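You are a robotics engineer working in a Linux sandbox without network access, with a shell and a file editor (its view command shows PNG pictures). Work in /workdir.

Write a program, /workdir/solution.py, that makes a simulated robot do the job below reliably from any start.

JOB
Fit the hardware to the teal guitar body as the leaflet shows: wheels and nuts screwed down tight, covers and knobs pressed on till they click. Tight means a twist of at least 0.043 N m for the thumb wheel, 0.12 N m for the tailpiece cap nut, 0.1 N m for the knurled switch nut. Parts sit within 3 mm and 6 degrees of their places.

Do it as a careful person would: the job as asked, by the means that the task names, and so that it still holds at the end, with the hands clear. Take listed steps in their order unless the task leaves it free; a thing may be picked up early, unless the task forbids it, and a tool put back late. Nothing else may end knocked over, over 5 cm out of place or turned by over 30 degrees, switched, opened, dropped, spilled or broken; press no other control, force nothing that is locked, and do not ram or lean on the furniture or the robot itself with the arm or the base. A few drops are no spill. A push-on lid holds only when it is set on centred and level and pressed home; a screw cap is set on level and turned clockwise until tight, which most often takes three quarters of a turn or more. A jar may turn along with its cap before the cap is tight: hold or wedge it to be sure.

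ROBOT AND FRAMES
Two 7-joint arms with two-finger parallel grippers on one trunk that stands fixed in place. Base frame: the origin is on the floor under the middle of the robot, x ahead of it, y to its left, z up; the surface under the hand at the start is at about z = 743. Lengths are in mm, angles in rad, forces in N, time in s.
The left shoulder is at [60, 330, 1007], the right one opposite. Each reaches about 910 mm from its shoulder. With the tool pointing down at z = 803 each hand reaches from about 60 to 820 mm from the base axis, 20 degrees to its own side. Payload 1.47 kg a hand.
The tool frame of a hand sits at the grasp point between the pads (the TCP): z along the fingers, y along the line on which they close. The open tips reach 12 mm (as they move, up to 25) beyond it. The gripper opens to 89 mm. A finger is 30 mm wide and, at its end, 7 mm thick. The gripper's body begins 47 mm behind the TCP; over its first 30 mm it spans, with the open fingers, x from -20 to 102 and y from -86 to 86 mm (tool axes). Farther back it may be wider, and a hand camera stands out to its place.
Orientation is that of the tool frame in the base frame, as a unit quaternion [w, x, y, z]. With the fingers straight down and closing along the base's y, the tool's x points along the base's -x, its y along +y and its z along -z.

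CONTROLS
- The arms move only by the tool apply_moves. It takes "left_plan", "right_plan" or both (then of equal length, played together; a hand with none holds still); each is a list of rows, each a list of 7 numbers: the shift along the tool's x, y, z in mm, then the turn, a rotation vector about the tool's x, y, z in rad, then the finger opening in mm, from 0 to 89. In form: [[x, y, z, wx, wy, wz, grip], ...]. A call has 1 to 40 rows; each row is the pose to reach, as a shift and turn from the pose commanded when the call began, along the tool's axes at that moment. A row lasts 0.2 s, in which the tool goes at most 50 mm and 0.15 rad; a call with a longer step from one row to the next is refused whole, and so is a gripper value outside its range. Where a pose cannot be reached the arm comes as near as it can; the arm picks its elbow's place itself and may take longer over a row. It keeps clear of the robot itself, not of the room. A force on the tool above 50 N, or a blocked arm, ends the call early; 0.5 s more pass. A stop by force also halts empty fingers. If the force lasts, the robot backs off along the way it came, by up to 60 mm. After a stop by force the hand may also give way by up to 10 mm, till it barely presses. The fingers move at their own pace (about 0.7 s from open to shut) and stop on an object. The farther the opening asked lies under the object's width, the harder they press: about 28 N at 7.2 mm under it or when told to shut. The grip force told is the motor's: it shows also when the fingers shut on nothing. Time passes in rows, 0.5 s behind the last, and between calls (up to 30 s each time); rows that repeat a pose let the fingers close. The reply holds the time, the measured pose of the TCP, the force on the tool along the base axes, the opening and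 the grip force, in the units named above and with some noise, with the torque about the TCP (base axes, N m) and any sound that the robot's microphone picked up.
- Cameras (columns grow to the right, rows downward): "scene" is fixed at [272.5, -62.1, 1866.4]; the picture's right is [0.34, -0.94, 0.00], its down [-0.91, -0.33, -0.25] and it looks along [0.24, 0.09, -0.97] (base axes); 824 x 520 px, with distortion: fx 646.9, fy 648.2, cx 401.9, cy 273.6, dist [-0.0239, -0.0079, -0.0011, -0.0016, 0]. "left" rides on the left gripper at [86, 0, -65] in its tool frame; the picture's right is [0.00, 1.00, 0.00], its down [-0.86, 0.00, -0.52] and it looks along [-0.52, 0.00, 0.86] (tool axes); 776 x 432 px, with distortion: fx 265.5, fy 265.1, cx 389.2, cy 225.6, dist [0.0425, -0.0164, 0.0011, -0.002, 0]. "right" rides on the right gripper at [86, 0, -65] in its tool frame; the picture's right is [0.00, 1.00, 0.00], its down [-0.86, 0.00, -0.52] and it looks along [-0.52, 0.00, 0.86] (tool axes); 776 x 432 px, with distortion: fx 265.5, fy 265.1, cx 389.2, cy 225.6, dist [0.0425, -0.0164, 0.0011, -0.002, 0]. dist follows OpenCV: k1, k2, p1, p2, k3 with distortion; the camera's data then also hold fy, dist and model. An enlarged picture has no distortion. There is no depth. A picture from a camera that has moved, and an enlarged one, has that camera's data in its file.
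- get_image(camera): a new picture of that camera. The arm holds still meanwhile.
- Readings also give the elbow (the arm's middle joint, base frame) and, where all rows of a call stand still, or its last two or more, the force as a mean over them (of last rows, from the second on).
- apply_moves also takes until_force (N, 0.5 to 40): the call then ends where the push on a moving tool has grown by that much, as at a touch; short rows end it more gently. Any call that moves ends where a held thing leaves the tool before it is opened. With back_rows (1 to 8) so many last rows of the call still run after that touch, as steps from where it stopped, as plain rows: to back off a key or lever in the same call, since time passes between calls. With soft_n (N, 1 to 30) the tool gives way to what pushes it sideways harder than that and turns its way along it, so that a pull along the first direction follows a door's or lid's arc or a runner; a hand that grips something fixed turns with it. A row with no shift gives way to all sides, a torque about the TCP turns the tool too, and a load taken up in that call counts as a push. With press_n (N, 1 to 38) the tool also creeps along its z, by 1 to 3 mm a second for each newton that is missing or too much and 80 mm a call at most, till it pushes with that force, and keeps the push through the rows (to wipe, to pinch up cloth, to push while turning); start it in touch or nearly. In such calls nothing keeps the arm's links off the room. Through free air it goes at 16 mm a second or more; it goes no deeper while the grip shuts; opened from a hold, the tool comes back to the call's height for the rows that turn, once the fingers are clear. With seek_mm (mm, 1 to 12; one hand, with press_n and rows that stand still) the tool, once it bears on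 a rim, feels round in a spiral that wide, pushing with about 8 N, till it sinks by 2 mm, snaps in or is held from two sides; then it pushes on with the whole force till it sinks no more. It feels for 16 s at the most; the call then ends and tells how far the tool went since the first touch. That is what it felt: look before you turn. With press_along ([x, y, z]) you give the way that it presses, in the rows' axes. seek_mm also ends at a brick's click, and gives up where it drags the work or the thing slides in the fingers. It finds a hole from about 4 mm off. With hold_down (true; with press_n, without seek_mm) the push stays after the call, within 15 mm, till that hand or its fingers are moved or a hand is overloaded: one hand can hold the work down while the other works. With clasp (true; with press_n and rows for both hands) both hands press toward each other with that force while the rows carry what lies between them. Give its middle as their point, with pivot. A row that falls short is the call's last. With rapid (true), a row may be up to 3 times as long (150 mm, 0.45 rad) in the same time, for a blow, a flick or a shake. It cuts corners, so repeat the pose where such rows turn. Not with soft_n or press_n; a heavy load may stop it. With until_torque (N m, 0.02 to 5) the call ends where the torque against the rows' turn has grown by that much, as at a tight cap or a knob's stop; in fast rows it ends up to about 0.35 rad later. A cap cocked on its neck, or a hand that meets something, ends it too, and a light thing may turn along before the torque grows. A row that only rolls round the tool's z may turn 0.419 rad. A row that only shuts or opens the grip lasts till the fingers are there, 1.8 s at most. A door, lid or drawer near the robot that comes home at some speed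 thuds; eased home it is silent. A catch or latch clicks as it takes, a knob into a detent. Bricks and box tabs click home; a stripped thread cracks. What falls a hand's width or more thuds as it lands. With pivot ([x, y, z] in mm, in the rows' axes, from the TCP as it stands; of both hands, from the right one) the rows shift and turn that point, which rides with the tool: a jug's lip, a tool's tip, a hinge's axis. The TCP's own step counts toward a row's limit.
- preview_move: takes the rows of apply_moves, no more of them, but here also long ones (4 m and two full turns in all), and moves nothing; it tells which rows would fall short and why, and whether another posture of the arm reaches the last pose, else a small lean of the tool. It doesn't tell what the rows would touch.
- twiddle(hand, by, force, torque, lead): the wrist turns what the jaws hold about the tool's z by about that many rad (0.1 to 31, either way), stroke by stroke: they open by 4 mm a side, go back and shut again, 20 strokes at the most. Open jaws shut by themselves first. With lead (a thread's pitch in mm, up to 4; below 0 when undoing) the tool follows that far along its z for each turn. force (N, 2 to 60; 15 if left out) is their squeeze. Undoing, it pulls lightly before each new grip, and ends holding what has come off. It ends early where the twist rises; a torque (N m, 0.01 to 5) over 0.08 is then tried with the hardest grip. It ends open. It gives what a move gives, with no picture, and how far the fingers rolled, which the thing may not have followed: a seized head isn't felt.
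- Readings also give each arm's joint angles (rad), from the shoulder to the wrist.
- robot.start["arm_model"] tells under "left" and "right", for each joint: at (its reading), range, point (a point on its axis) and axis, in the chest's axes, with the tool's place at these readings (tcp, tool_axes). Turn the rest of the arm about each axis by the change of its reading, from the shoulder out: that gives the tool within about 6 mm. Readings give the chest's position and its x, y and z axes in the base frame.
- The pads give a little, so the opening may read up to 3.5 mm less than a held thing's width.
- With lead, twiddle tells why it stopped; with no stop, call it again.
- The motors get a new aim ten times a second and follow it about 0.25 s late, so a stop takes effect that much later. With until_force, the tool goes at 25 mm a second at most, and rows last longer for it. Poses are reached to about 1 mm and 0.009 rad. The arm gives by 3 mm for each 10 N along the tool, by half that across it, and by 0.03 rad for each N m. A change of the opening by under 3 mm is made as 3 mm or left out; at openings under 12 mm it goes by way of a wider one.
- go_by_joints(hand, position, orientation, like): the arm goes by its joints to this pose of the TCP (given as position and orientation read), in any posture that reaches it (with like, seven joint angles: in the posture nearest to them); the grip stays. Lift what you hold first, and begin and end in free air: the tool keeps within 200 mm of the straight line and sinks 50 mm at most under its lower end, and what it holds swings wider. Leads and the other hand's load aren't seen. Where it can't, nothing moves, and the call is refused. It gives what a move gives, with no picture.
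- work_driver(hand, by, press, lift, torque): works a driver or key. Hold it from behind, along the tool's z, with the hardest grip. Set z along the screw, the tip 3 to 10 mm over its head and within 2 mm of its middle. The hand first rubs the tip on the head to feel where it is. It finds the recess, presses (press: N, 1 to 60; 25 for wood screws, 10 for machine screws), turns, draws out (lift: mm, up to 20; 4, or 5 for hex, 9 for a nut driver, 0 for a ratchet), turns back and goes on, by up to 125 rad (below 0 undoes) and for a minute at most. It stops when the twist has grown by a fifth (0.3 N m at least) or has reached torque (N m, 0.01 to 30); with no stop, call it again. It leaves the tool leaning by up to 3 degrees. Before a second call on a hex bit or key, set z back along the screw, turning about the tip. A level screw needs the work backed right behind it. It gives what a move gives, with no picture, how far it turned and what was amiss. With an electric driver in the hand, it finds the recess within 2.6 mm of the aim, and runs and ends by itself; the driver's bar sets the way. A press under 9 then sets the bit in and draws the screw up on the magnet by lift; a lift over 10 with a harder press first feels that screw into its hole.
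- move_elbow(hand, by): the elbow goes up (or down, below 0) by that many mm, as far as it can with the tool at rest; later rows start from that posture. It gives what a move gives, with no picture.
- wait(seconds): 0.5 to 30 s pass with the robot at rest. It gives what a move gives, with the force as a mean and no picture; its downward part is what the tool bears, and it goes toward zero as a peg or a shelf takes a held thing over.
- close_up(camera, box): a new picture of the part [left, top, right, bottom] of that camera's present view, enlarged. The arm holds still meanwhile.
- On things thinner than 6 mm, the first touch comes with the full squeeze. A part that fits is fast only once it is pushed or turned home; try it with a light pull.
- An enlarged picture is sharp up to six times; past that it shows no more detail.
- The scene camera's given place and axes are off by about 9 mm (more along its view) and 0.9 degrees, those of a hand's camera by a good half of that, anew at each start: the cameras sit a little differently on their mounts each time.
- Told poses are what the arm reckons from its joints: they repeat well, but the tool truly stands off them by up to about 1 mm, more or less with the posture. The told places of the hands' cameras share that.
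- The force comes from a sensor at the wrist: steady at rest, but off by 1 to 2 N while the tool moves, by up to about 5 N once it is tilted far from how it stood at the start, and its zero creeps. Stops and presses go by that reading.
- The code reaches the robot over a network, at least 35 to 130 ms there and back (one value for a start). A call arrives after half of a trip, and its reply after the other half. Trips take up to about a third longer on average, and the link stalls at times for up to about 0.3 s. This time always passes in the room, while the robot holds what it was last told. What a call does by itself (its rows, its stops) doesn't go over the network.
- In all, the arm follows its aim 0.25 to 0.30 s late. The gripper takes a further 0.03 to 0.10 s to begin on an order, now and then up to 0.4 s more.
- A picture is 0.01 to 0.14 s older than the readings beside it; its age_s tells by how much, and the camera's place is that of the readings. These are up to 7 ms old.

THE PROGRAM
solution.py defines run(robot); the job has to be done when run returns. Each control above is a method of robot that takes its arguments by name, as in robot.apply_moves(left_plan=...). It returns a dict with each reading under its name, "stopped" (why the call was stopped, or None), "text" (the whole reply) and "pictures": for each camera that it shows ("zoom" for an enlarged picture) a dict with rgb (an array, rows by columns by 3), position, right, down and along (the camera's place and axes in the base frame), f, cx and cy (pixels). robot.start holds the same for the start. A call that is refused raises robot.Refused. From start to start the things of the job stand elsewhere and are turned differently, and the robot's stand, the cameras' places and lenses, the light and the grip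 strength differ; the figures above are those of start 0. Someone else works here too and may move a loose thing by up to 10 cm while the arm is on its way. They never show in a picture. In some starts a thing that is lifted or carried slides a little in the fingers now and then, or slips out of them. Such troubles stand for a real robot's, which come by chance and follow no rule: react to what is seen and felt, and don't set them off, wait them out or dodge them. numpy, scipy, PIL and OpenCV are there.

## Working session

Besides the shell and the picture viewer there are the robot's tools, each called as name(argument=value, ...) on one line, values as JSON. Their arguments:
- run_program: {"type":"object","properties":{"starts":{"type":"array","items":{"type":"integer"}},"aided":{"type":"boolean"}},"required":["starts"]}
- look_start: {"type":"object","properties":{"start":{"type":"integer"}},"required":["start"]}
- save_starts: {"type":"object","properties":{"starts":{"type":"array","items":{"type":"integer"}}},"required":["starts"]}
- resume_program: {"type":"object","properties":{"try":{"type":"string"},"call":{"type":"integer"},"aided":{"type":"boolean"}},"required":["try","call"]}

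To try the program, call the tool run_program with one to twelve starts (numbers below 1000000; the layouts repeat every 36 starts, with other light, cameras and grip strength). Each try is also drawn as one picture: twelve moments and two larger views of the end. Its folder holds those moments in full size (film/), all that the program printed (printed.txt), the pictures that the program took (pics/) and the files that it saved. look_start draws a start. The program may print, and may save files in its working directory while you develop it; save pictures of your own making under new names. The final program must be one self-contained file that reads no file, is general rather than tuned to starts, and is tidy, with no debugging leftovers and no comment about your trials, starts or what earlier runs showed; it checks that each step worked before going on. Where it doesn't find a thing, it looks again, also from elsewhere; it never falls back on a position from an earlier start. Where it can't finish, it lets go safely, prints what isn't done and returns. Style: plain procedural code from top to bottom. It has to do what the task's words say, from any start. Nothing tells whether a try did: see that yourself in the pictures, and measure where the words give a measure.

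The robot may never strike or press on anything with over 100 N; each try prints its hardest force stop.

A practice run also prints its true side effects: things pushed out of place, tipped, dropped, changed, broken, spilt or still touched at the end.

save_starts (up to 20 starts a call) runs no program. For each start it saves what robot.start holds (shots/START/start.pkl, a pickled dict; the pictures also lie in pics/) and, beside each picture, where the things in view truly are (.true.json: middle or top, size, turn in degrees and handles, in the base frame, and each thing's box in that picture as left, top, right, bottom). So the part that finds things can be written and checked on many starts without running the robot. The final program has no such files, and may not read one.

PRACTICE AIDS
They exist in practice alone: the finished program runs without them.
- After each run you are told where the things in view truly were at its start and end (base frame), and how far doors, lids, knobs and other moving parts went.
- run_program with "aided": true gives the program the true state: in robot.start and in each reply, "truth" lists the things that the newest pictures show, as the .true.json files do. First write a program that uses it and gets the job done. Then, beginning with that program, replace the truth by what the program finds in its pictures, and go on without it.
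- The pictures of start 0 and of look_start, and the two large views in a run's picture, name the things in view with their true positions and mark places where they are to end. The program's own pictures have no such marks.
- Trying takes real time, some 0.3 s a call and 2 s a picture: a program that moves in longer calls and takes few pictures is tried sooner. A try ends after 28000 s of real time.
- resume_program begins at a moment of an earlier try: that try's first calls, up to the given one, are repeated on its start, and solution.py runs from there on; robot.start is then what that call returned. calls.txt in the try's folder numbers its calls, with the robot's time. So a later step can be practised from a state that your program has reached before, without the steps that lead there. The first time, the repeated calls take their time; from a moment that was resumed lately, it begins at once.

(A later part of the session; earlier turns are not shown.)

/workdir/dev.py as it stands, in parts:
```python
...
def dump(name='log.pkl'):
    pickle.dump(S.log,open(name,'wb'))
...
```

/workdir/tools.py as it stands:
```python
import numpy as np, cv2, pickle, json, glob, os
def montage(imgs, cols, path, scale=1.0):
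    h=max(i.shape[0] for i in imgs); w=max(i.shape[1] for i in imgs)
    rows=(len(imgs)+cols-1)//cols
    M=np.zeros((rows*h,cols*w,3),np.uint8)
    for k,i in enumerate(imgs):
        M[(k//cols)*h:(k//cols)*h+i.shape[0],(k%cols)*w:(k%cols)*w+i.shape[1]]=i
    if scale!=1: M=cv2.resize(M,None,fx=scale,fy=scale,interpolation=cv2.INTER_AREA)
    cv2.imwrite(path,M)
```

```bash
cd /workdir; head -52 runs/007_start0/printed.txt | cut -c1-130; python3 -c "
from tools import *
I=[]
for s in (0,1,3,6,9,13):
    L=pickle.load(open(f'runs/007_start{s}/log.pkl','rb')); I.append(L[1]['rgb'][::-1,::-1,::-1])
montage(I,2,'tmp/a.png',0.8)
"
```

```text
wait 8.7 [480.3, -50.6, 880.4] [0.002, 0.001, 1.0, -0.001] [0.2, 0.4, -0.4] [-0.06, 0.03, 0.0] 88.8
wait 9.7 [480.3, -50.6, 880.4] [0.002, 0.001, 1.0, -0.001] [0.1, 0.2, -0.4] [-0.04, 0.01, 0.0] 88.8
wait 10.8 [480.3, -50.6, 880.4] [0.002, 0.001, 1.0, -0.001] [0.2, 0.1, -0.3] [-0.02, 0.02, 0.0] 88.8
zero 11.6 [480.3, -50.6, 880.4] [0.002, 0.001, 1.0, -0.001] [-0.1, 0.3, -0.3] [-0.04, -0.02, 0.0] 88.8
zero 12.4 [480.3, -50.5, 880.4] [0.002, 0.001, 1.0, -0.001] [0.1, 0.2, -0.3] [-0.03, 0.02, 0.0] 88.8
zero 13.2 [480.3, -50.6, 880.4] [0.002, 0.001, 1.0, -0.001] [0.2, 0.4, -0.5] [-0.06, 0.03, 0.0] 88.8
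zero 13.9 [480.3, -50.5, 880.4] [0.002, 0.001, 1.0, -0.001] [0.2, 0.4, -0.3] [-0.07, 0.03, 0.0] 88.8
zero5 15.5 [480.3, -50.6, 880.4] [0.002, 0.001, 1.0, -0.001] [0.2, 0.4, -0.2] [-0.06, 0.03, 0.0] 88.8
zero5 17.2 [480.3, -50.6, 880.4] [0.002, 0.001, 1.0, -0.001] [0.1, 0.2, -0.3] [-0.03, 0.01, 0.0] 88.8
zero5 18.8 [480.3, -50.6, 880.4] [0.002, 0.001, 1.0, -0.001] [0.2, 0.2, -0.3] [-0.03, 0.03, 0.0] 88.8
zero5 20.4 [480.3, -50.5, 880.4] [0.002, 0.001, 1.0, -0.001] [0.0, 0.4, -0.3] [-0.06, 0.0, 0.0] 88.8
x0.2 21.1 [480.3, -50.6, 880.4] [0.002, 0.001, 1.0, -0.001] [0.2, 0.2, 0.0] [-0.03, 0.04, 0.0] 88.8
x0.2 21.9 [480.3, -50.5, 880.4] [0.002, 0.001, 1.0, -0.001] [0.1, 0.2, 0.0] [-0.03, 0.02, 0.0] 88.8
x0.2 22.9 [479.2, -50.2, 880.7] [0.002, 0.001, 1.0, -0.001] [-0.4, 0.2, -0.4] [-0.02, -0.06, 0.0] 88.8
x0.2 23.6 [479.4, -50.7, 880.8] [0.002, 0.001, 1.0, -0.001] [0.0, 0.3, -0.2] [-0.05, 0.0, 0.0] 88.8
x0.2 24.4 [479.4, -50.7, 880.7] [0.002, 0.001, 1.0, -0.001] [-0.1, 0.1, -0.1] [-0.02, -0.01, 0.0] 88.8
x0.2 25.2 [479.4, -50.7, 880.7] [0.002, 0.001, 1.0, -0.001] [0.0, 0.3, 0.1] [-0.05, 0.0, 0.0] 88.8
x0.2 26.0 [479.4, -50.7, 880.7] [0.002, 0.001, 1.0, -0.001] [0.1, 0.3, 0.0] [-0.04, 0.02, 0.0] 88.8
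x0.2 26.8 [478.0, -50.0, 880.6] [0.002, 0.001, 1.0, -0.001] [0.2, 0.4, -0.3] [-0.06, 0.03, 0.0] 88.8
z2 27.7 [478.1, -50.3, 878.3] [0.0, 0.001, 1.0, 0.002] [-0.3, -0.2, 0.4] [0.02, -0.05, 0.0] 88.8
z2 28.5 [478.5, -50.1, 875.9] [0.0, 0.001, 1.0, 0.003] [0.3, 0.2, -0.4] [-0.02, 0.04, 0.0] 88.8
z2 29.2 [478.2, -50.4, 874.8] [0.0, 0.001, 1.0, 0.003] [0.2, 0.0, -0.2] [0.0, 0.04, 0.0] 88.8
z2 30.0 [478.1, -50.4, 872.7] [0.0, 0.001, 1.0, 0.003] [-0.3, -0.2, 0.1] [0.04, -0.04, 0.0] 88.8
z2 30.8 [478.5, -50.1, 870.8] [0.0, 0.001, 1.0, 0.003] [0.0, 0.2, -0.3] [-0.02, 0.0, 0.0] 88.8
z2 31.6 [478.1, -50.3, 868.4] [0.0, 0.001, 1.0, 0.003] [0.2, 0.1, -0.2] [-0.02, 0.04, 0.0] 88.8
z2slow 33.8 [478.1, -50.2, 866.9] [0.0, 0.001, 1.0, 0.003] [-0.1, 0.3, 0.5] [-0.05, -0.02, 0.0] 88.8
z2slow 36.0 [478.2, -50.3, 864.7] [0.0, 0.001, 1.0, 0.003] [0.0, 0.1, 0.3] [-0.02, 0.0, 0.0] 88.8
z2slow 38.2 [478.2, -50.1, 862.7] [0.0, 0.001, 1.0, 0.003] [-0.4, -0.1, -0.3] [0.01, -0.06, 0.0] 88.8
z2slow 40.4 [478.3, -50.1, 860.7] [0.0, 0.001, 1.0, 0.003] [0.0, -0.2, -0.1] [0.02, -0.01, 0.0] 88.8
z2slow 42.5 [478.1, -50.2, 858.5] [0.0, 0.001, 1.0, 0.003] [-0.5, -0.2, 0.0] [0.03, -0.07, 0.0] 88.8
z2slow 44.7 [477.9, -50.3, 856.4] [0.0, 0.001, 1.0, 0.003] [0.0, 0.0, -0.5] [0.0, 0.0, 0.0] 88.8
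z2until 45.7 [478.3, -50.1, 854.1] [0.0, 0.001, 1.0, 0.003] [-0.3, 0.4, 0.2] [-0.06, -0.05, 0.0] 88.8
z2until 46.7 [478.3, -50.0, 852.2] [0.0, 0.001, 1.0, 0.003] [0.3, 0.0, 0.4] [0.0, 0.05, 0.01] 88.8
z2until 47.7 [478.5, -50.1, 850.6] [0.0, 0.001, 1.0, 0.003] [0.3, 0.1, 0.6] [-0.02, 0.04, 0.0] 88.8
z2until 48.7 [478.7, -50.0, 848.5] [0.0, 0.001, 1.0, 0.003] [-0.1, 0.0, 0.2] [0.0, -0.02, 0.0] 88.8
x20 49.6 [458.9, -50.5, 848.8] [0.001, 0.001, 1.0, 0.004] [0.3, 0.2, 0.2] [-0.03, 0.04, 0.0] 88.8
x20 50.6 [479.2, -50.5, 848.7] [0.0, 0.001, 1.0, 0.003] [-0.2, 0.3, -0.6] [-0.05, -0.03, 0.0] 88.8
x20 51.6 [458.8, -50.4, 848.4] [0.001, 0.001, 1.0, 0.003] [-0.1, -0.1, 0.1] [0.01, -0.01, 0.0] 88.8
x20 52.6 [479.3, -50.1, 848.9] [0.0, 0.001, 1.0, 0.003] [0.2, 0.3, 0.3] [-0.05, 0.03, 0.0] 88.8
wait 53.7 [478.9, -50.3, 848.5] [0.0, 0.001, 1.0, 0.003] [0.1, 0.3, 0.3] [-0.05, 0.0, 0.0] 88.8
wait 54.8 [478.9, -50.2, 848.5] [0.0, 0.001, 1.0, 0.003] [0.1, 0.3, 0.3] [-0.05, 0.01, 0.0] 88.8
wait 55.8 [478.9, -50.3, 848.5] [0.0, 0.001, 1.0, 0.003] [0.3, 0.3, 0.0] [-0.04, 0.04, 0.0] 88.8
grip 57.2 [478.9, -50.2, 848.5] [0.0, 0.001, 1.0, 0.003] [0.1, 0.3, 0.3] [-0.05, 0.01, 0.0] 19.6
touch 59.7 [478.8, -49.9, 811.1] [0.0, 0.001, 1.0, 0.003] [0.3, 0.3, 0.2] [-0.04, 0.01, 0.0] 19.6
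  time: 59.7 | position: [478.8, -49.9, 811.1] | orientation: [0.0, 0.001, 1.0, 0.003] | wrist_force: [0.3, 0.3, 0.2] | wrist_torq
wait 60.7 [478.7, -50.0, 811.1] [0.0, 0.001, 1.0, 0.003] [0.2, 0.2, 0.0] [-0.03, 0.04, 0.0] 19.6
wait 61.8 [478.7, -50.0, 811.1] [0.0, 0.001, 1.0, 0.003] [0.2, 0.1, -0.3] [-0.02, 0.03, 0.0] 19.6
zero 62.7 [478.7, -50.0, 811.1] [0.0, 0.001, 1.0, 0.003] [0.4, 0.0, -0.3] [0.0, 0.05, 0.0] 19.6
zero 63.4 [478.7, -50.0, 811.1] [0.0, 0.001, 1.0, 0.003] [0.1, 0.4, -0.4] [-0.06, 0.02, 0.0] 19.6
zero 64.2 [478.7, -50.0, 811.1] [0.0, 0.001, 1.0, 0.003] [0.3, 0.3, -0.1] [-0.05, 0.04, 0.0] 19.6
z.5 65.4 [478.9, -49.9, 811.0] [0.001, 0.001, 1.0, 0.004] [-0.2, 0.1, 1.8] [-0.02, -0.02, 0.0] 19.6
z.5 66.6 [478.8, -49.9, 811.0] [0.001, 0.001, 1.0, 0.004] [0.4, 0.0, 2.3] [0.02, 0.0, -0.01] 19.6
```

View /workdir/tmp/a.png

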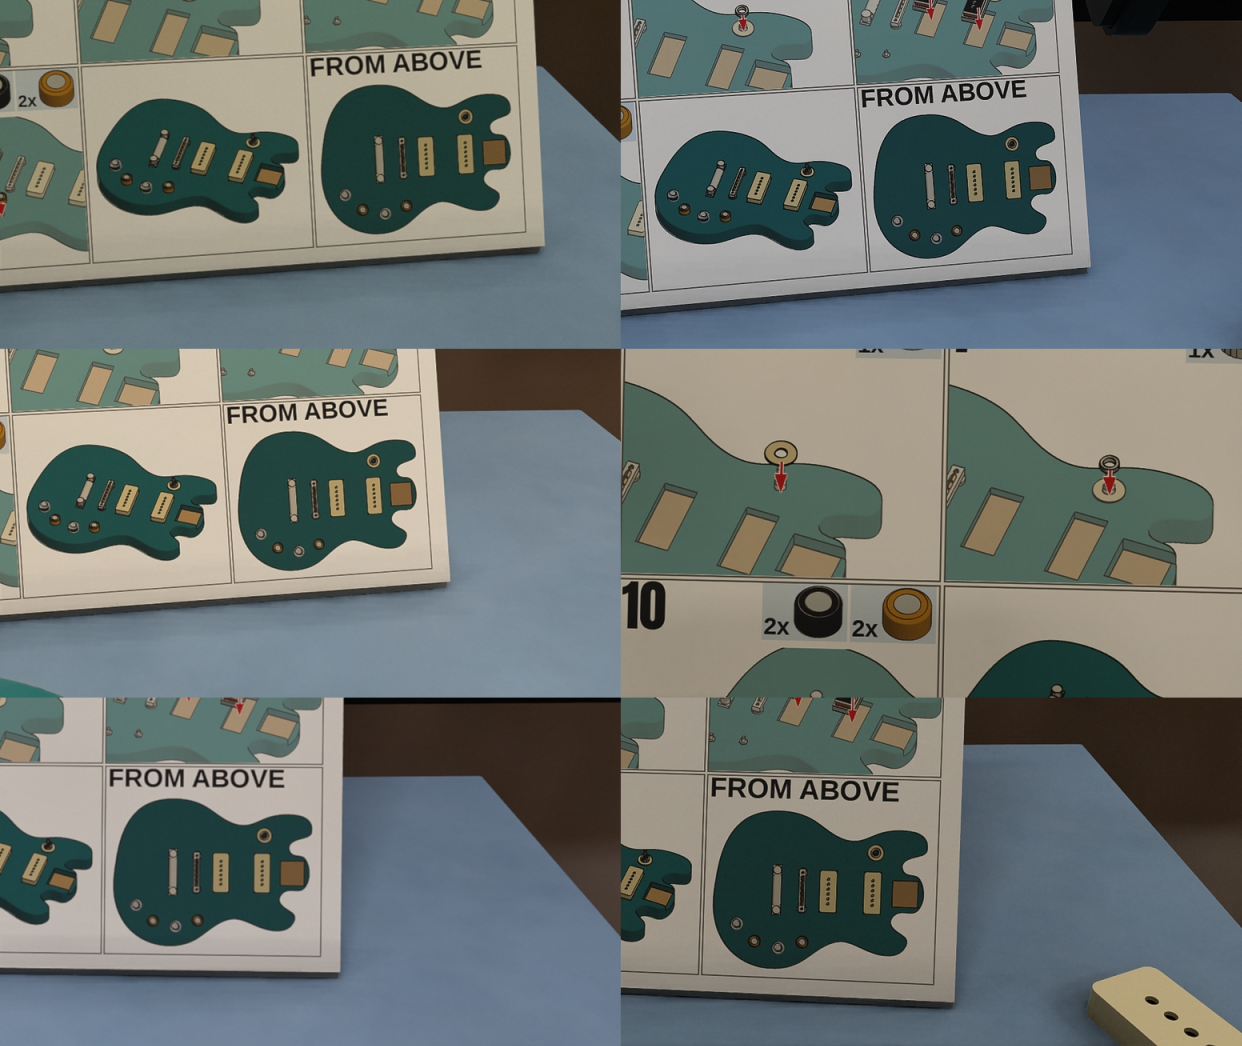

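```bash
cd /workdir
cat > geo.py <<'EOF'
import numpy as np, cv2
from types import SimpleNamespace as Bag
from scipy.optimize import least_squares
from scipy.spatial.transform import Rotation
UP=np.array([0,0,1.])
def unit(v): return v/np.maximum(np.linalg.norm(v,axis=-1,keepdims=True),1e-12)
def frame(p=(0,0,0),w=(0,0,0)):
    T=np.eye(4); T[:3,:3]=Rotation.from_rotvec(w).as_matrix(); T[:3,3]=p; return T
def apply(T,P): return np.asarray(P)@T[:3,:3].T+T[:3,3]
inv=np.linalg.inv
def disc(n=32,phase=0):
    a=phase+np.arange(n)*2*np.pi/n
    return np.c_[np.cos(a),np.sin(a)]
def oblong(length,width,corner=0.0):
    out=[]
    for k,(sx,sy) in enumerate([(1,1),(-1,1),(-1,-1),(1,-1)]):
        for a in (k+np.linspace(0,1,5 if corner else 1))*np.pi/2:
            out.append([sx*(length/2-corner)+corner*np.cos(a),sy*(width/2-corner)+corner*np.sin(a)])
    return np.array(out)
def strip(a,b,n1,n2,sharp,n=None):
    n=n or max(1,int(np.linalg.norm(b-a)/1.5))
    return [[*(a+(b-a)*(i+.5)/n),*unit(b-a),*n1,*n2,sharp] for i in range(n)]
def loft(outline,levels,at=(0,0),rims=None,N=None):
    rings=[np.c_[outline*s+at,np.full(len(outline),z)] for s,z in levels]
    n=len(outline); edges=[]; solids=[]; faces=[np.tile(-UP,(n,1))]
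    for lo,hi in zip(rings,rings[1:]):
        side=unit(np.cross(np.roll(lo,-1,0)-lo,hi-lo)); faces.append(side)
        solids.append(np.r_[np.c_[side,(side*lo).sum(1)],[[0,0,1,hi[0,2]],[0,0,-1,-lo[0,2]]]])
        for i in range(n): edges+=strip(lo[i],hi[i],side[i-1],side[i],n<=6,N and 4)
    faces.append(np.tile(UP,(n,1)))
    for k,ring in enumerate(rings):
        if rims is None or k in rims:
            for i in range(n): edges+=strip(ring[i],ring[(i+1)%n],faces[k][i],faces[k+1][i],1,N and (1 if n>24 else N if n>4 else 4*N))
    return edges,solids
def mark(outline,z,at=(0,0),N=None):
    ring=np.c_[outline+at,np.full(len(outline),z)]
    return [e for a,b in zip(ring,np.roll(ring,-1,0)) for e in strip(a,b,UP,UP,1,N)],[]
def model(*pieces):
    E=np.array([e for p in pieces for e in p[0]],float)
    return Bag(point=E[:,:3],along=E[:,3:6],n1=E[:,6:9],n2=E[:,9:12],sharp=E[:,12]>0,solids=[s for p in pieces for s in p[1]])
def hidden(P,eye,solids,skin=0.05):
    out=np.zeros(len(P),bool)
    for s in solids:
        gap=s[:,3]-skin-P@s[:,:3].T; rate=(eye-P)@s[:,:3].T
        t=gap/np.where(abs(rate)<1e-9,1e-9,rate)
        out|=np.where(rate<0,t,0).max(1)<np.where(rate>=0,t,1).min(1).clip(max=1)
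    return out
def visible(m,eye):
    v=eye-m.point; a,b=(v*m.n1).sum(1)>0,(v*m.n2).sum(1)>0
    idx=np.flatnonzero(np.where(m.sharp,a|b,a^b))
    return idx[~hidden(m.point[idx],eye,m.solids)]
def view_of(pic):
    rgb=pic['rgb']; f=pic['f']
    if 'dist' in pic:
        K=np.array([[f,0,pic['cx']],[0,pic['fy'],pic['cy']],[0,0,1]]); K2=K.copy(); K2[1,1]=f
        rgb=cv2.undistort(rgb,K,np.array(pic['dist']),None,K2)
    T=np.eye(4); T[:3,:3]=Rotation.from_matrix(np.c_[pic['right'],pic['down'],pic['along']]).as_matrix(); T[:3,3]=pic['position']
    return Bag(rgb=rgb,img=cv2.GaussianBlur(np.sqrt(rgb.astype(np.float32)+8),(0,0),1.0),told=T,T=T,f=f,c=np.array([pic['cx'],pic['cy']]))
def project(v,P,T=None):
    q=apply(inv(v.T if T is None else T),P)
    return q[:,:2]/q[:,2:]*v.f+v.c
def edges_near(v,uv,normal,reach):
    steps=np.arange(-reach-1,reach+1.01,.5); prof=0
    tang=normal[:,::-1]*[1,-1]
    for side in (-2,0,2):
        g=(uv[:,None]+side*tang[:,None]+steps[None,:,None]*normal[:,None]).astype(np.float32)
        prof=prof+cv2.remap(v.img,g[...,0],g[...,1],cv2.INTER_LINEAR,borderMode=cv2.BORDER_REPLICATE)/3
    grad=np.linalg.norm(prof[:,2:]-prof[:,:-2],axis=2); s=steps[1:-1]
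    mid=grad[:,1:-1]; peak=(mid>=grad[:,:-2])&(mid>grad[:,2:])
    k=np.argmax(peak*np.sqrt(mid)*np.exp(-.7*(s[1:-1]/reach)**2),1)+1; i=np.arange(len(uv))
    a,b,c=grad[i,k-1],grad[i,k],grad[i,k+1]
    return s[k]+.25*(a-c)/np.minimum(a-2*b+c,-1e-6), b*peak[i,k-1]
def matches(v,m,T,reach,mask=None):
    idx=visible(m,apply(inv(T),v.T[:3,3]))
    P=apply(T,m.point[idx]); uv=project(v,P); h,w=v.img.shape[:2]
    ok=(uv>6).all(1)&(uv<[w-6,h-6]).all(1)&(apply(inv(v.T),P)[:,2]>10)
    if mask is not None: ok&=~mask(P)
    idx,uv=idx[ok],uv[ok]
    if not len(idx): return None
    t=unit(project(v,apply(T,m.point[idx]+.1*m.along[idx]))-uv); n=t[:,::-1]*[1,-1]
    d,g=edges_near(v,uv,n,reach)
    return Bag(idx=idx,uv=uv+d[:,None]*n,n=n,d=d,w=np.clip((g-.08)/.3,0,1),g=g)
def draw(v,m,T,img=None,col=(0,255,0)):
    img=v.rgb[:,:,::-1].copy() if img is None else img
    idx=visible(m,apply(inv(T),v.T[:3,3]))
    for u in project(v,apply(T,m.point[idx])):
        if np.abs(u).max()<5000: cv2.circle(img,(int(u[0]*8),int(u[1]*8)),8,col,-1,cv2.LINE_AA,3)
    return img
EOF
cat > cal0.py <<'EOF'
from geo import *
from tools import *
L=pickle.load(open('runs/006_start0/log.pkl','rb'))
# nominal mount
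for rng in (range(0,55),range(62,122)):
    A=[]
    for i in rng:
        p=L[i]; h='right' if i<62 else 'left'; r=p['r']; w,x,y,z=r[h+'_orientation']
        T=frame(r[h+'_position'],Rotation.from_quat([x,y,z,w]).as_rotvec())
        M=inv(T)@view_of(p).told; A.append([*M[:3,3],*Rotation.from_matrix(M[:3,:3]).as_euler('ZXY')])
    print(np.mean(A,0).round(4),np.std(A,0).round(4), M[:3,:3].round(4).T.tolist())
print([(round(p['f'],1),round(p['cx'],1),round(p['cy'],1),p['rgb'].shape) for p in L[:10]])
montage([L[i]['rgb'][:,:,::-1] for i in (0,10,19,27,8,9,52,53)],2,'tmp/a.png')
EOF
python3 cal0.py
```

```text
[ 8.62477e+01 -3.51000e-02 -6.44498e+01  1.57020e+00 -5.43200e-01
  3.00000e-04] [0.367  0.4477 0.1231 0.0012 0.0013 0.0014] [[0.0, 1.0, 0.0009], [-0.8565, 0.0005, -0.5162], [-0.5162, -0.0007, 0.8565]]
[ 8.63977e+01 -1.35400e-01 -6.53497e+01  1.57100e+00 -5.43400e-01
  6.00000e-04] [0.3943 0.5528 0.1858 0.0011 0.0016 0.0018] [[0.0005, 1.0, -0.0011], [-0.8555, -0.0002, -0.5178], [-0.5178, 0.0012, 0.8555]]
[(265.5, 389.2, 225.6, (432, 776, 3)), (1595.2, 615.0, 467.6, (436, 776, 3)), (1604.8, 571.4, -79.2, (436, 776, 3)), (1603.8, 73.7, 529.0, (436, 776, 3)), (1602.7, 139.7, -91.0, (436, 776, 3)), (1624.5, 709.0, 1335.6, (436, 776, 3)), (1631.1, -525.3, 1356.9, (436, 776, 3)), (1624.1, -864.3, 878.9, (436, 776, 3)), (590.8, 630.6, 209.7, (436, 776, 3)), (590.8, 852.4, 209.7, (436, 776, 3))]
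```

View /workdir/tmp/a.png

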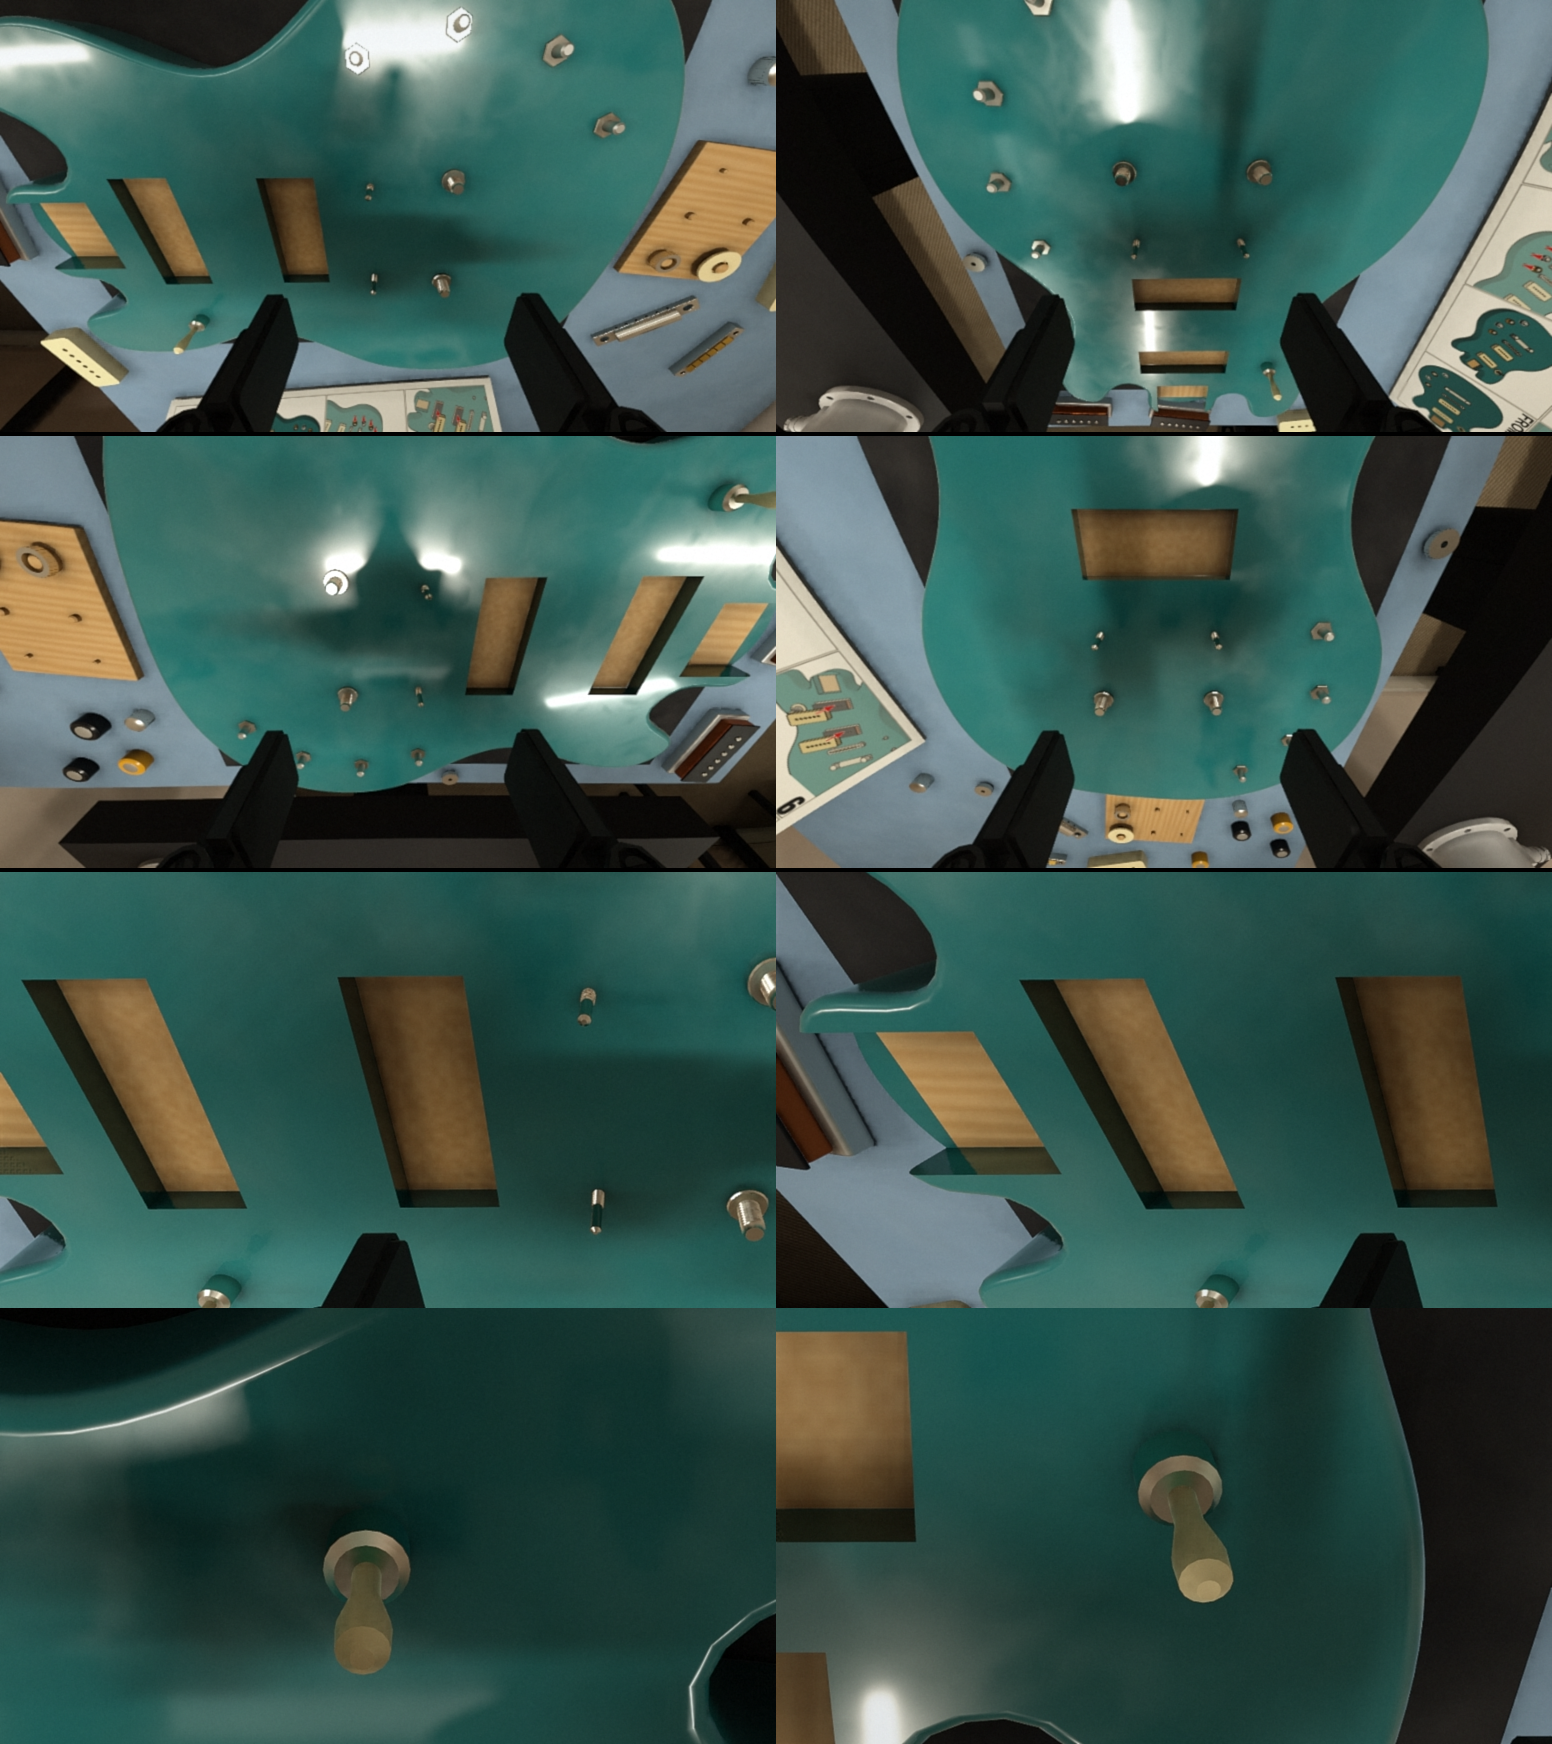

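```bash
cd /workdir; cat > cal1.py <<'EOF'
from geo import *
from tools import *
L=pickle.load(open('runs/006_start0/log.pkl','rb'))
V=[view_of(p) for p in L]
# manual corners: (view, point id, u, v)
obs=[(8,0,338,105),(8,1,463,104),(8,2,499,335),(8,3,400,336),(8,4,22,108),(8,5,147,107),(8,6,247,336),(8,7,148,337),
(10,1,357,279),(10,2,465,279),(10,3,461,310),(10,0,360,310),(19,2,484,142),(19,3,547,141),(19,0,513,258),(19,1,465,258),(27,3,295,73),(27,0,462,74),(27,1,455,143),(27,2,307,142)]
def pts(x):
    l,w,d=x[10:13]
    return apply(frame(x[6:9],[0,0,x[9]]),np.array([[-l,-w,0],[-l,w,0],[l,w,0],[l,-w,0],[-l,-w-d,0],[-l,w-d,0],[l,w-d,0],[l,-w-d,0]]))
def res(x):
    P=pts(x); M=frame(x[:3],x[3:6])
    return np.concatenate([project(V[i],P[k:k+1],V[i].told@M)[0]-(u,v) for i,k,u,v in obs]+[[(x[8]-786.5)*3]])
s=least_squares(res,[0,0,0,0,0,0,490,-77,786,0,44,18,95.]); print(s.x.round(3),np.abs(s.fun).max())
M=frame(s.x[:3],s.x[3:6]); B=frame(s.x[6:9],[0,0,s.x[9]])
def hit(i,u,v,z):
    T=inv(B)@V[i].told@M; d=T[:3,:3]@[(u-V[i].c[0])/V[i].f,(v-V[i].c[1])/V[i].f,1]
    return (T[:3,3]+d*(z-T[2,3])/d[2]).round(1)
for n,u,v,z in [('post0',370,188,0),('post1',374,277,0),('stud0',453,180,1),('stud1',441,282,1),('pot0',357,58,1),('pot1',459,24,1),('pot2',558,50,1),('pot3',609,126,1),('sw',200,316,0)]: print(n,hit(0,u,v,z))
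pickle.dump(s.x,open('tmp/cal1.pkl','wb'))
EOF
python3 cal1.py
```

```text
[ 1.31990e+01 -1.92900e+00  5.91180e+01  2.10000e-02 -1.46000e-01
  2.45000e-01  4.75020e+02 -4.72020e+01  7.86498e+02 -2.78000e-01
  2.85790e+01  1.18140e+01  5.98230e+01] 1.7995810232790177
post0 [-24.2  35.1   0. ]
post1 [25.2 35.   0. ]
stud0 [-27.9  69.8   1. ]
stud1 [28.  69.9  1. ]
pot0 [-71.1  32.9   1. ]
pot1 [-79.9  65.9   1. ]
pot2 [-72.7  99.4   1. ]
pot3 [-48.7 125.9   1. ]
sw [ 53.8 -66.3  -0. ]
```

```bash
cd /workdir; sed -i 's/+\[\[(x\[8\]-786.5)\*3\]\]/+[[(x[8]-786.5)*3],x[:3]*.3,x[3:6]*200]/' cal1.py; python3 cal1.py
```

```text
[-5.46600e+00 -2.25000e+00  3.95000e-01  1.40000e-02  1.00000e-03
  2.00000e-03  4.92051e+02 -6.91720e+01  7.86508e+02  5.00000e-03
  4.22370e+01  1.74310e+01  8.80880e+01] 2.8482564509627113
post0 [-35.7  51.9   0. ]
post1 [37.6 51.7  0. ]
stud0 [-41.  103.2   1. ]
stud1 [ 42.1 103.5   1. ]
pot0 [-104.9   48.5    1. ]
pot1 [-118.1   97.2    1. ]
pot2 [-107.5  146.8    1. ]
pot3 [-72.  186.2   1. ]
sw [ 80.  -98.1   0. ]
```

```bash
cd /workdir; cat > cal2.py <<'EOF'
from geo import *
from tools import *
import sys
L=pickle.load(open('runs/006_start0/log.pkl','rb'))
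idx=[i for i,p in enumerate(L) if p['tag'] not in('wide','leaf') and not p['tag'].startswith('finger')]
V={i:view_of(L[i]) for i in idx}
times=sorted(set(L[i]['r']['time'] for i in idx))
D=dict(cl=86.5,cw=36,cd=88.5,cz=-10,postx=37,posty=52,studx=41.3,study=103.5,p0x=-105,p0y=48.5,p1x=-118,p1y=97,p2x=-107.5,p2y=147,p3x=-72,p3y=186.2,swx=84,swy=-99,
 pr=2,ph=6.5,pr2=1.8,ph2=17,pr3=.75,ph3=18.5, fr=7,fh=1.5,fr2=6.3,fh2=2.2,sr=4,sh=14,sr2=3,sh2=17, hr=6.5,hh=1.5,hr2=6,hh2=2,qr=3,qh=10,qr2=1.8,qh2=11.5, br=6,bh=7,br2=4.3,bh2=9,tr=3.5,th=33,tr2=1.5,th2=36,tz=27)
for k in ('l','r'):
    for j in range(6): D[f'm{k}{j}']=[-5.4,-2.2,.4,.014,.001,.002][j] if k=='r' else 0
D.update(bx=492,by=-69.2,bz=786.5,brx=0,bry=0,brz=0.005)
for t in range(len(times)):
    for j in range(6): D[f'e{t}_{j}']=0
try: D.update(pickle.load(open('tmp/cal2.pkl','rb')))
except: pass
C=disc(32)
def build(tag,d):
    d=Bag(**d)
    if 'cav' in tag: return model(mark(oblong(d.cl,d.cw),0,(0,0),12),mark(oblong(d.cl,d.cw),0,(0,-d.cd),12))
    if 'post' in tag: return model(loft(C,[(d.pr,0),(d.pr,d.ph),(d.pr2,d.ph+.2),(d.pr2,d.ph2),(d.pr3,d.ph3)],(d.postx*(2*int(tag[-1])-1),d.posty),rims=(0,2,3,4),N=1))
    if 'stud' in tag: return model(loft(C,[(d.fr,0),(d.fr,d.fh),(d.fr2,d.fh2)],(d.studx*(2*int(tag[-1])-1),d.study),rims=(1,2),N=1),loft(C,[(d.sr,d.fh2),(d.sr,d.sh),(d.sr2,d.sh2)],(d.studx*(2*int(tag[-1])-1),d.study),rims=(2,),N=1))
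    if 'pot' in tag:
        at=(getattr(d,f'p{tag[-1]}x'),getattr(d,f'p{tag[-1]}y'))
        return model(loft(disc(6),[(d.hr,0),(d.hr,d.hh),(d.hr2,d.hh2)],at,rims=(1,),N=5),loft(C,[(d.qr,d.hh2),(d.qr,d.qh),(d.qr2,d.qh2)],at,rims=(1,),N=1))
    return model(loft(C,[(d.br,0),(d.br,d.bh),(d.br2,d.bh2)],(d.swx,d.swy),rims=(1,2),N=1),loft(C,[(2,d.bh2),(2,d.tz-10),(d.tr,d.tz),(d.tr,d.th),(d.tr2,d.th2)],(d.swx,d.swy),rims=(3,),N=1))
def cam(i,d):
    k='r' if i<62 else 'l'; m=[d[f'm{k}{j}'] for j in range(6)]; e=[d[f'e{times.index(L[i]["r"]["time"])}_{j}'] for j in range(6)]
    return V[i].told@frame(m[:3],m[3:])@frame(e[:3],e[3:])
def body(d): return frame([d['bx'],d['by'],d['bz']],[d['brx'],d['bry'],d['brz']])
def step(free,reach,use,grow=None):
    Ms={t:build(t,D) for t in set(L[i]['tag'] for i in use)}; K={}
    for i in use:
        V[i].T=cam(i,D); k=matches(V[i],Ms[L[i]['tag']],body(D),int(reach*(1 if V[i].f>1000 else .5))+1)
        if k is not None: K[i]=k
    cache={}
    geo=[k for k in D if k[0] not in 'me' and k not in('bx','by','bz','brx','bry','brz')]
    def res(x):
        d=dict(D); d.update(zip(free,x)); key=tuple(d[k] for k in geo)
        if key not in cache: cache[key]={t:build(t,d) for t in Ms}
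        B=body(d)
        r=[((project(V[i],apply(B,cache[key][L[i]['tag']].point[k.idx]),cam(i,d))-k.uv)*k.n).sum(1)*k.w for i,k in K.items()]
        return np.concatenate(r),np.array([d[k]/(.03 if int(k[-1])<3 else .0001)*.3 for k in d if k[0]=='e']+[(d['bz']-786.5)*.5,d['brx']*1e3,d['bry']*1e3]+[d['m'+h+str(j)]*(.02 if j<3 else 10) for h in 'lr' for j in range(6)])
    x=np.array([D[k] for k in free],float); r0,p0=res(x)
    J=[];P=[]
    for j in range(len(x)):
        y=x.copy(); y[j]+=1e-5; r,p=res(y); J.append((r-r0)/1e-5); P.append((p-p0)/1e-5)
    J=np.array(J).T; P=np.array(P).T; dx=np.zeros(len(x))
    for it in range(15):
        w=1/(1+((r0+J@dx)/max(.7,reach/6))**2)
        dx=-np.linalg.solve(J.T@(J*w[:,None])+P.T@P+1e-1*np.eye(len(x)),J.T@(w*r0)+P.T@p0)
    D.update(zip(free,x+dx)); print(reach,len(r0),np.median(np.abs(r0+J@dx)).round(3),(np.abs(r0+J@dx)<1).mean().round(3))
mr=[f'mr{j}' for j in range(6)]; ml=[f'ml{j}' for j in range(6)]; bp=['bx','by','bz','brx','bry','brz']; ee=[k for k in D if k[0]=='e']
lay='cl cw cd postx posty studx study p0x p0y p1x p1y p2x p2y p3x p3y swx swy'.split()
dims=[k for k in D if k not in mr+ml+bp+ee+lay+['cz']]
def show(ids,path):
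    montage([draw(V[i],build(L[i]['tag'],D),body(D)) for i in ids if V[i].__setattr__('T',cam(i,D)) is None],3,path,.7)
if __name__=='__main__':
    cav=[i for i in idx if 'cav' in L[i]['tag']]
    for r in (40,30,20,10,5): step(mr+bp+['cl','cw','cd'],r,[i for i in cav if i<62])
    for r in (80,60,40,30,20,10,5): step(ml,r,[i for i in cav if i>=62])
    for r in (10,5): step(ml+mr+bp+['cl','cw','cd'],r,cav)
    print({k:round(D[k],4) for k in mr+ml+bp+lay[:3]})
    show([1,3,5,8,49,52,63,65,69,70,77,101],'tmp/a.png')
    pickle.dump(D,open('tmp/cal2.pkl','wb'))
EOF
rm -f tmp/cal2.pkl; time python3 cal2.py
```

```text
40 876 0.21 0.998
30 881 0.203 0.999
20 881 0.212 0.999
10 881 0.208 1.0
5 881 0.219 0.999
80 564 2.304 0.273
60 565 1.154 0.45
40 564 0.965 0.511
30 566 0.954 0.511
20 566 0.887 0.53
10 566 0.816 0.571
5 565 0.679 0.63
10 1446 0.382 0.834
5 1448 0.341 0.858
{'mr0': np.float64(-4.4177), 'mr1': np.float64(-2.2953), 'mr2': np.float64(-2.0952), 'mr3': np.float64(0.016), 'mr4': np.float64(-0.004), 'mr5': np.float64(0.0075), 'ml0': np.float64(0.4914), 'ml1': np.float64(-2.3051), 'ml2': np.float64(0.3479), 'ml3': np.float64(-0.0017), 'ml4': np.float64(0.0047), 'ml5': np.float64(0.0013), 'bx': np.float64(491.2585), 'by': np.float64(-70.1246), 'bz': np.float64(785.6204), 'brx': np.float64(-0.0002), 'bry': np.float64(-0.0026), 'brz': np.float64(0.0018), 'cl': np.float64(85.8638), 'cw': np.float64(35.6164), 'cd': np.float64(90.1083)}
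real	0m1.517s
user	0m1.268s
sys	0m0.446s
```

View /workdir/tmp/a.png

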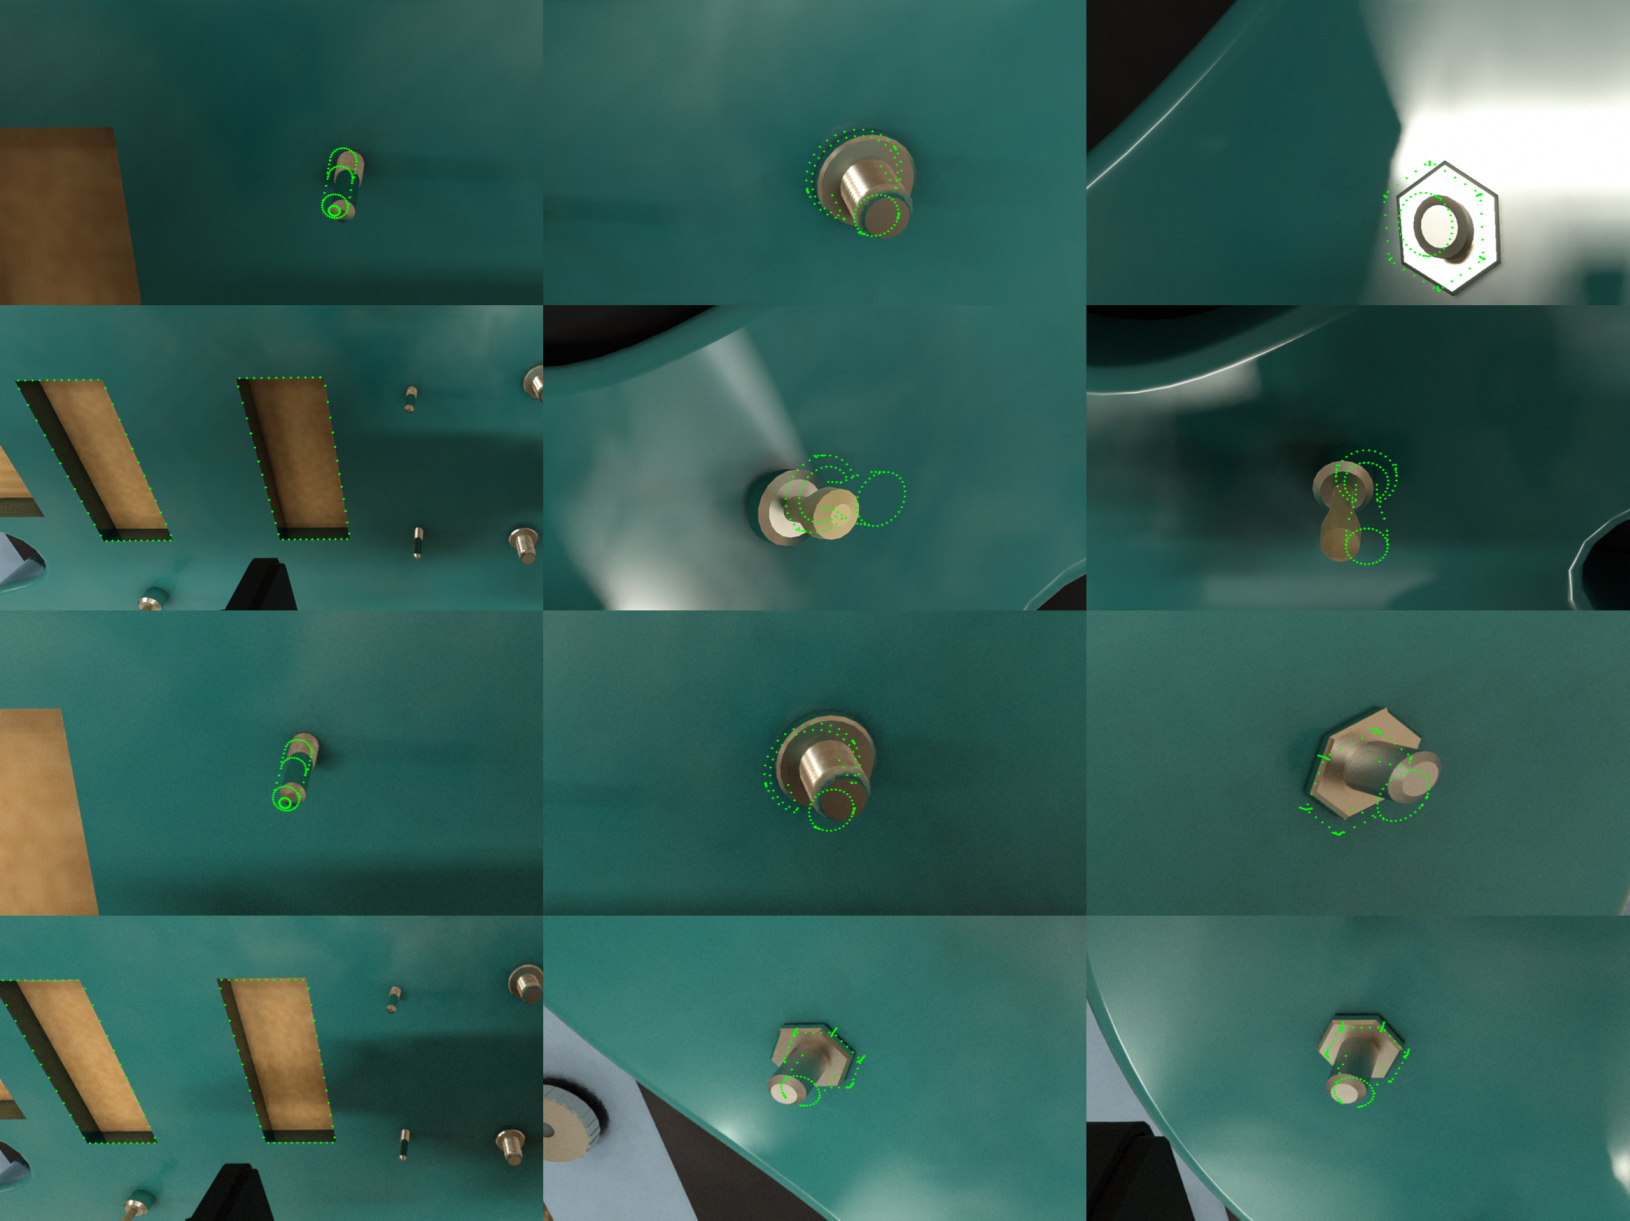

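```bash
cd /workdir; python3 - <<'EOF'
s=open('cal2.py').read()
s=s.replace("return V[i].told@frame(m[:3],m[3:])@frame(e[:3],e[3:])","W=frame([490,-70,786])@frame([d[f'mw{j}'] for j in range(3)],[d[f'mw{j}'] for j in range(3,6)])@frame([-490,70,-786]) if k=='l' else np.eye(4)\n    return W@V[i].told@frame(m[:3],m[3:])@frame(e[:3],e[3:])")
s=s.replace("D.update(bx=492","D.update({f'mw{j}':0 for j in range(6)}); D.update(bx=492")
s=s.replace("dims=[k for k in D if k not in mr+ml+bp+ee+lay+['cz']]","mw=[f'mw{j}' for j in range(6)]\ndims=[k for k in D if k not in mr+ml+mw+bp+ee+lay+['cz']]")
s=s.replace("for h in 'lr' for j in range(6)])","for h in 'lr' for j in range(6)]+[d[f'mw{j}']*(.2 if j<3 else 100) for j in range(6)])")
open('cal2.py','w').write(s)
EOF
cat > cal3.py <<'EOF'
from cal2 import *
cav=[i for i in idx if 'cav' in L[i]['tag']]
for r in (10,5,5): step(ml+mw+mr+bp+['cl','cw','cd'],r,cav)
D.update(posty=53.2,study=105,p0y=50,p1y=99,p1x=-120,p0x=-106,p2x=-109,p2y=149.5,p3x=-73,p3y=189.5,swx=80.5,swy=-101,studx=41.5)
for r in (25,20,15,10): step(lay[3:],r,idx)
for r in (12,10,8,6,5,4): step(ml+mw+mr+bp+lay+dims,r,idx)
for r in (4,3): step(ml+mw+mr+bp+lay+dims+ee,r,idx)
print({k:round(float(D[k]),4 if abs(D[k])<.1 else 2) for k in mr+ml+mw+bp+lay+dims})
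print(np.array([D[k] for k in ee]).reshape(-1,6).round(4)*[1,1,1,1e3,1e3,1e3])
show([1,3,5,8,49,52,53,65,69,70,77,101],'tmp/a.png')
pickle.dump(D,open('tmp/cal3.pkl','wb'))
EOF
time python3 cal3.py
```

```text
10 1448 0.219 0.977
5 1447 0.208 0.98
5 1447 0.216 0.977
25 9628 2.687 0.308
20 9631 2.381 0.321
15 9629 2.146 0.337
10 9629 1.862 0.365
12 9630 0.818 0.564
10 9528 0.688 0.631
8 9428 0.616 0.67
6 9656 0.574 0.685
5 9222 0.533 0.707
4 9682 0.52 0.713
4 9301 0.291 0.844
3 9721 0.286 0.869
{'mr0': -4.36, 'mr1': -4.31, 'mr2': 1.36, 'mr3': 0.0157, 'mr4': -0.0047, 'mr5': 0.0079, 'ml0': 1.57, 'ml1': -12.27, 'ml2': 17.04, 'ml3': -0.0028, 'ml4': -0.0024, 'ml5': 0.012, 'mw0': 1.73, 'mw1': -0.0378, 'mw2': 15.12, 'mw3': 0.0024, 'mw4': -0.0022, 'mw5': 0.0027, 'bx': 491.27, 'by': -70.04, 'bz': 782.11, 'brx': 0.0023, 'bry': -0.0039, 'brz': -0.0002, 'cl': 85.75, 'cw': 35.56, 'cd': 90.02, 'postx': 36.95, 'posty': 52.89, 'studx': 40.97, 'study': 104.84, 'p0x': -104.89, 'p0y': 49.86, 'p1x': -117.86, 'p1y': 98.84, 'p2x': -106.87, 'p2y': 147.79, 'p3x': -73.83, 'p3y': 189.19, 'swx': 81.27, 'swy': -97.96, 'pr': 2.0, 'ph': 6.7, 'pr2': 1.7, 'ph2': 17.77, 'pr3': 0.7, 'ph3': 18.94, 'fr': 7.2, 'fh': 2.19, 'fr2': 7.21, 'fh2': 2.21, 'sr': 4.01, 'sh': 13.07, 'sr2': 3.02, 'sh2': 15.85, 'hr': 6.77, 'hh': 1.17, 'hr2': 6.13, 'hh2': 2.27, 'qr': 3.01, 'qh': 10.31, 'qr2': 1.86, 'qh2': 11.54, 'br': 5.81, 'bh': 4.89, 'br2': 4.34, 'bh2': 9.61, 'tr': 3.3, 'th': 32.83, 'tr2': 0.81, 'th2': 35.52, 'tz': 27.96}
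[[-0.0739 -0.0632  0.0563  0.5     0.1    -0.3   ]
 [ 0.0121  0.0027  0.0402 -0.1     0.2    -0.3   ]
 [-0.0024 -0.0801 -0.0964 -0.2     0.2     0.3   ]
 [ 0.1046 -0.0101  0.015  -0.2    -0.4     0.3   ]
 [ 0.0607 -0.0124  0.1458  0.2     0.2    -0.1   ]
 [-0.0445  0.1547 -0.16   -0.2    -0.1     0.1   ]
 [-0.0131 -0.0018  0.0021 -0.     -0.      0.    ]
 [-0.0261  0.0141  0.0062 -0.     -0.1     0.    ]
 [-0.0173 -0.0026 -0.0115  0.     -0.      0.    ]
 [-0.1014 -0.0773  0.028   0.2     0.     -0.    ]
 [ 0.1984 -0.064   0.078  -0.      0.2     0.1   ]
 [-0.0734  0.254  -0.3586 -0.3     0.1     0.4   ]
 [ 0.0375 -0.1128  0.075  -0.1    -0.     -0.1   ]
 [ 0.0125 -0.0945  0.1613  0.3    -0.2    -0.3   ]
 [-0.0735  0.0964  0.013  -0.     -0.1    -0.1   ]]
real	0m32.358s
user	0m33.429s
sys	0m0.516s
```

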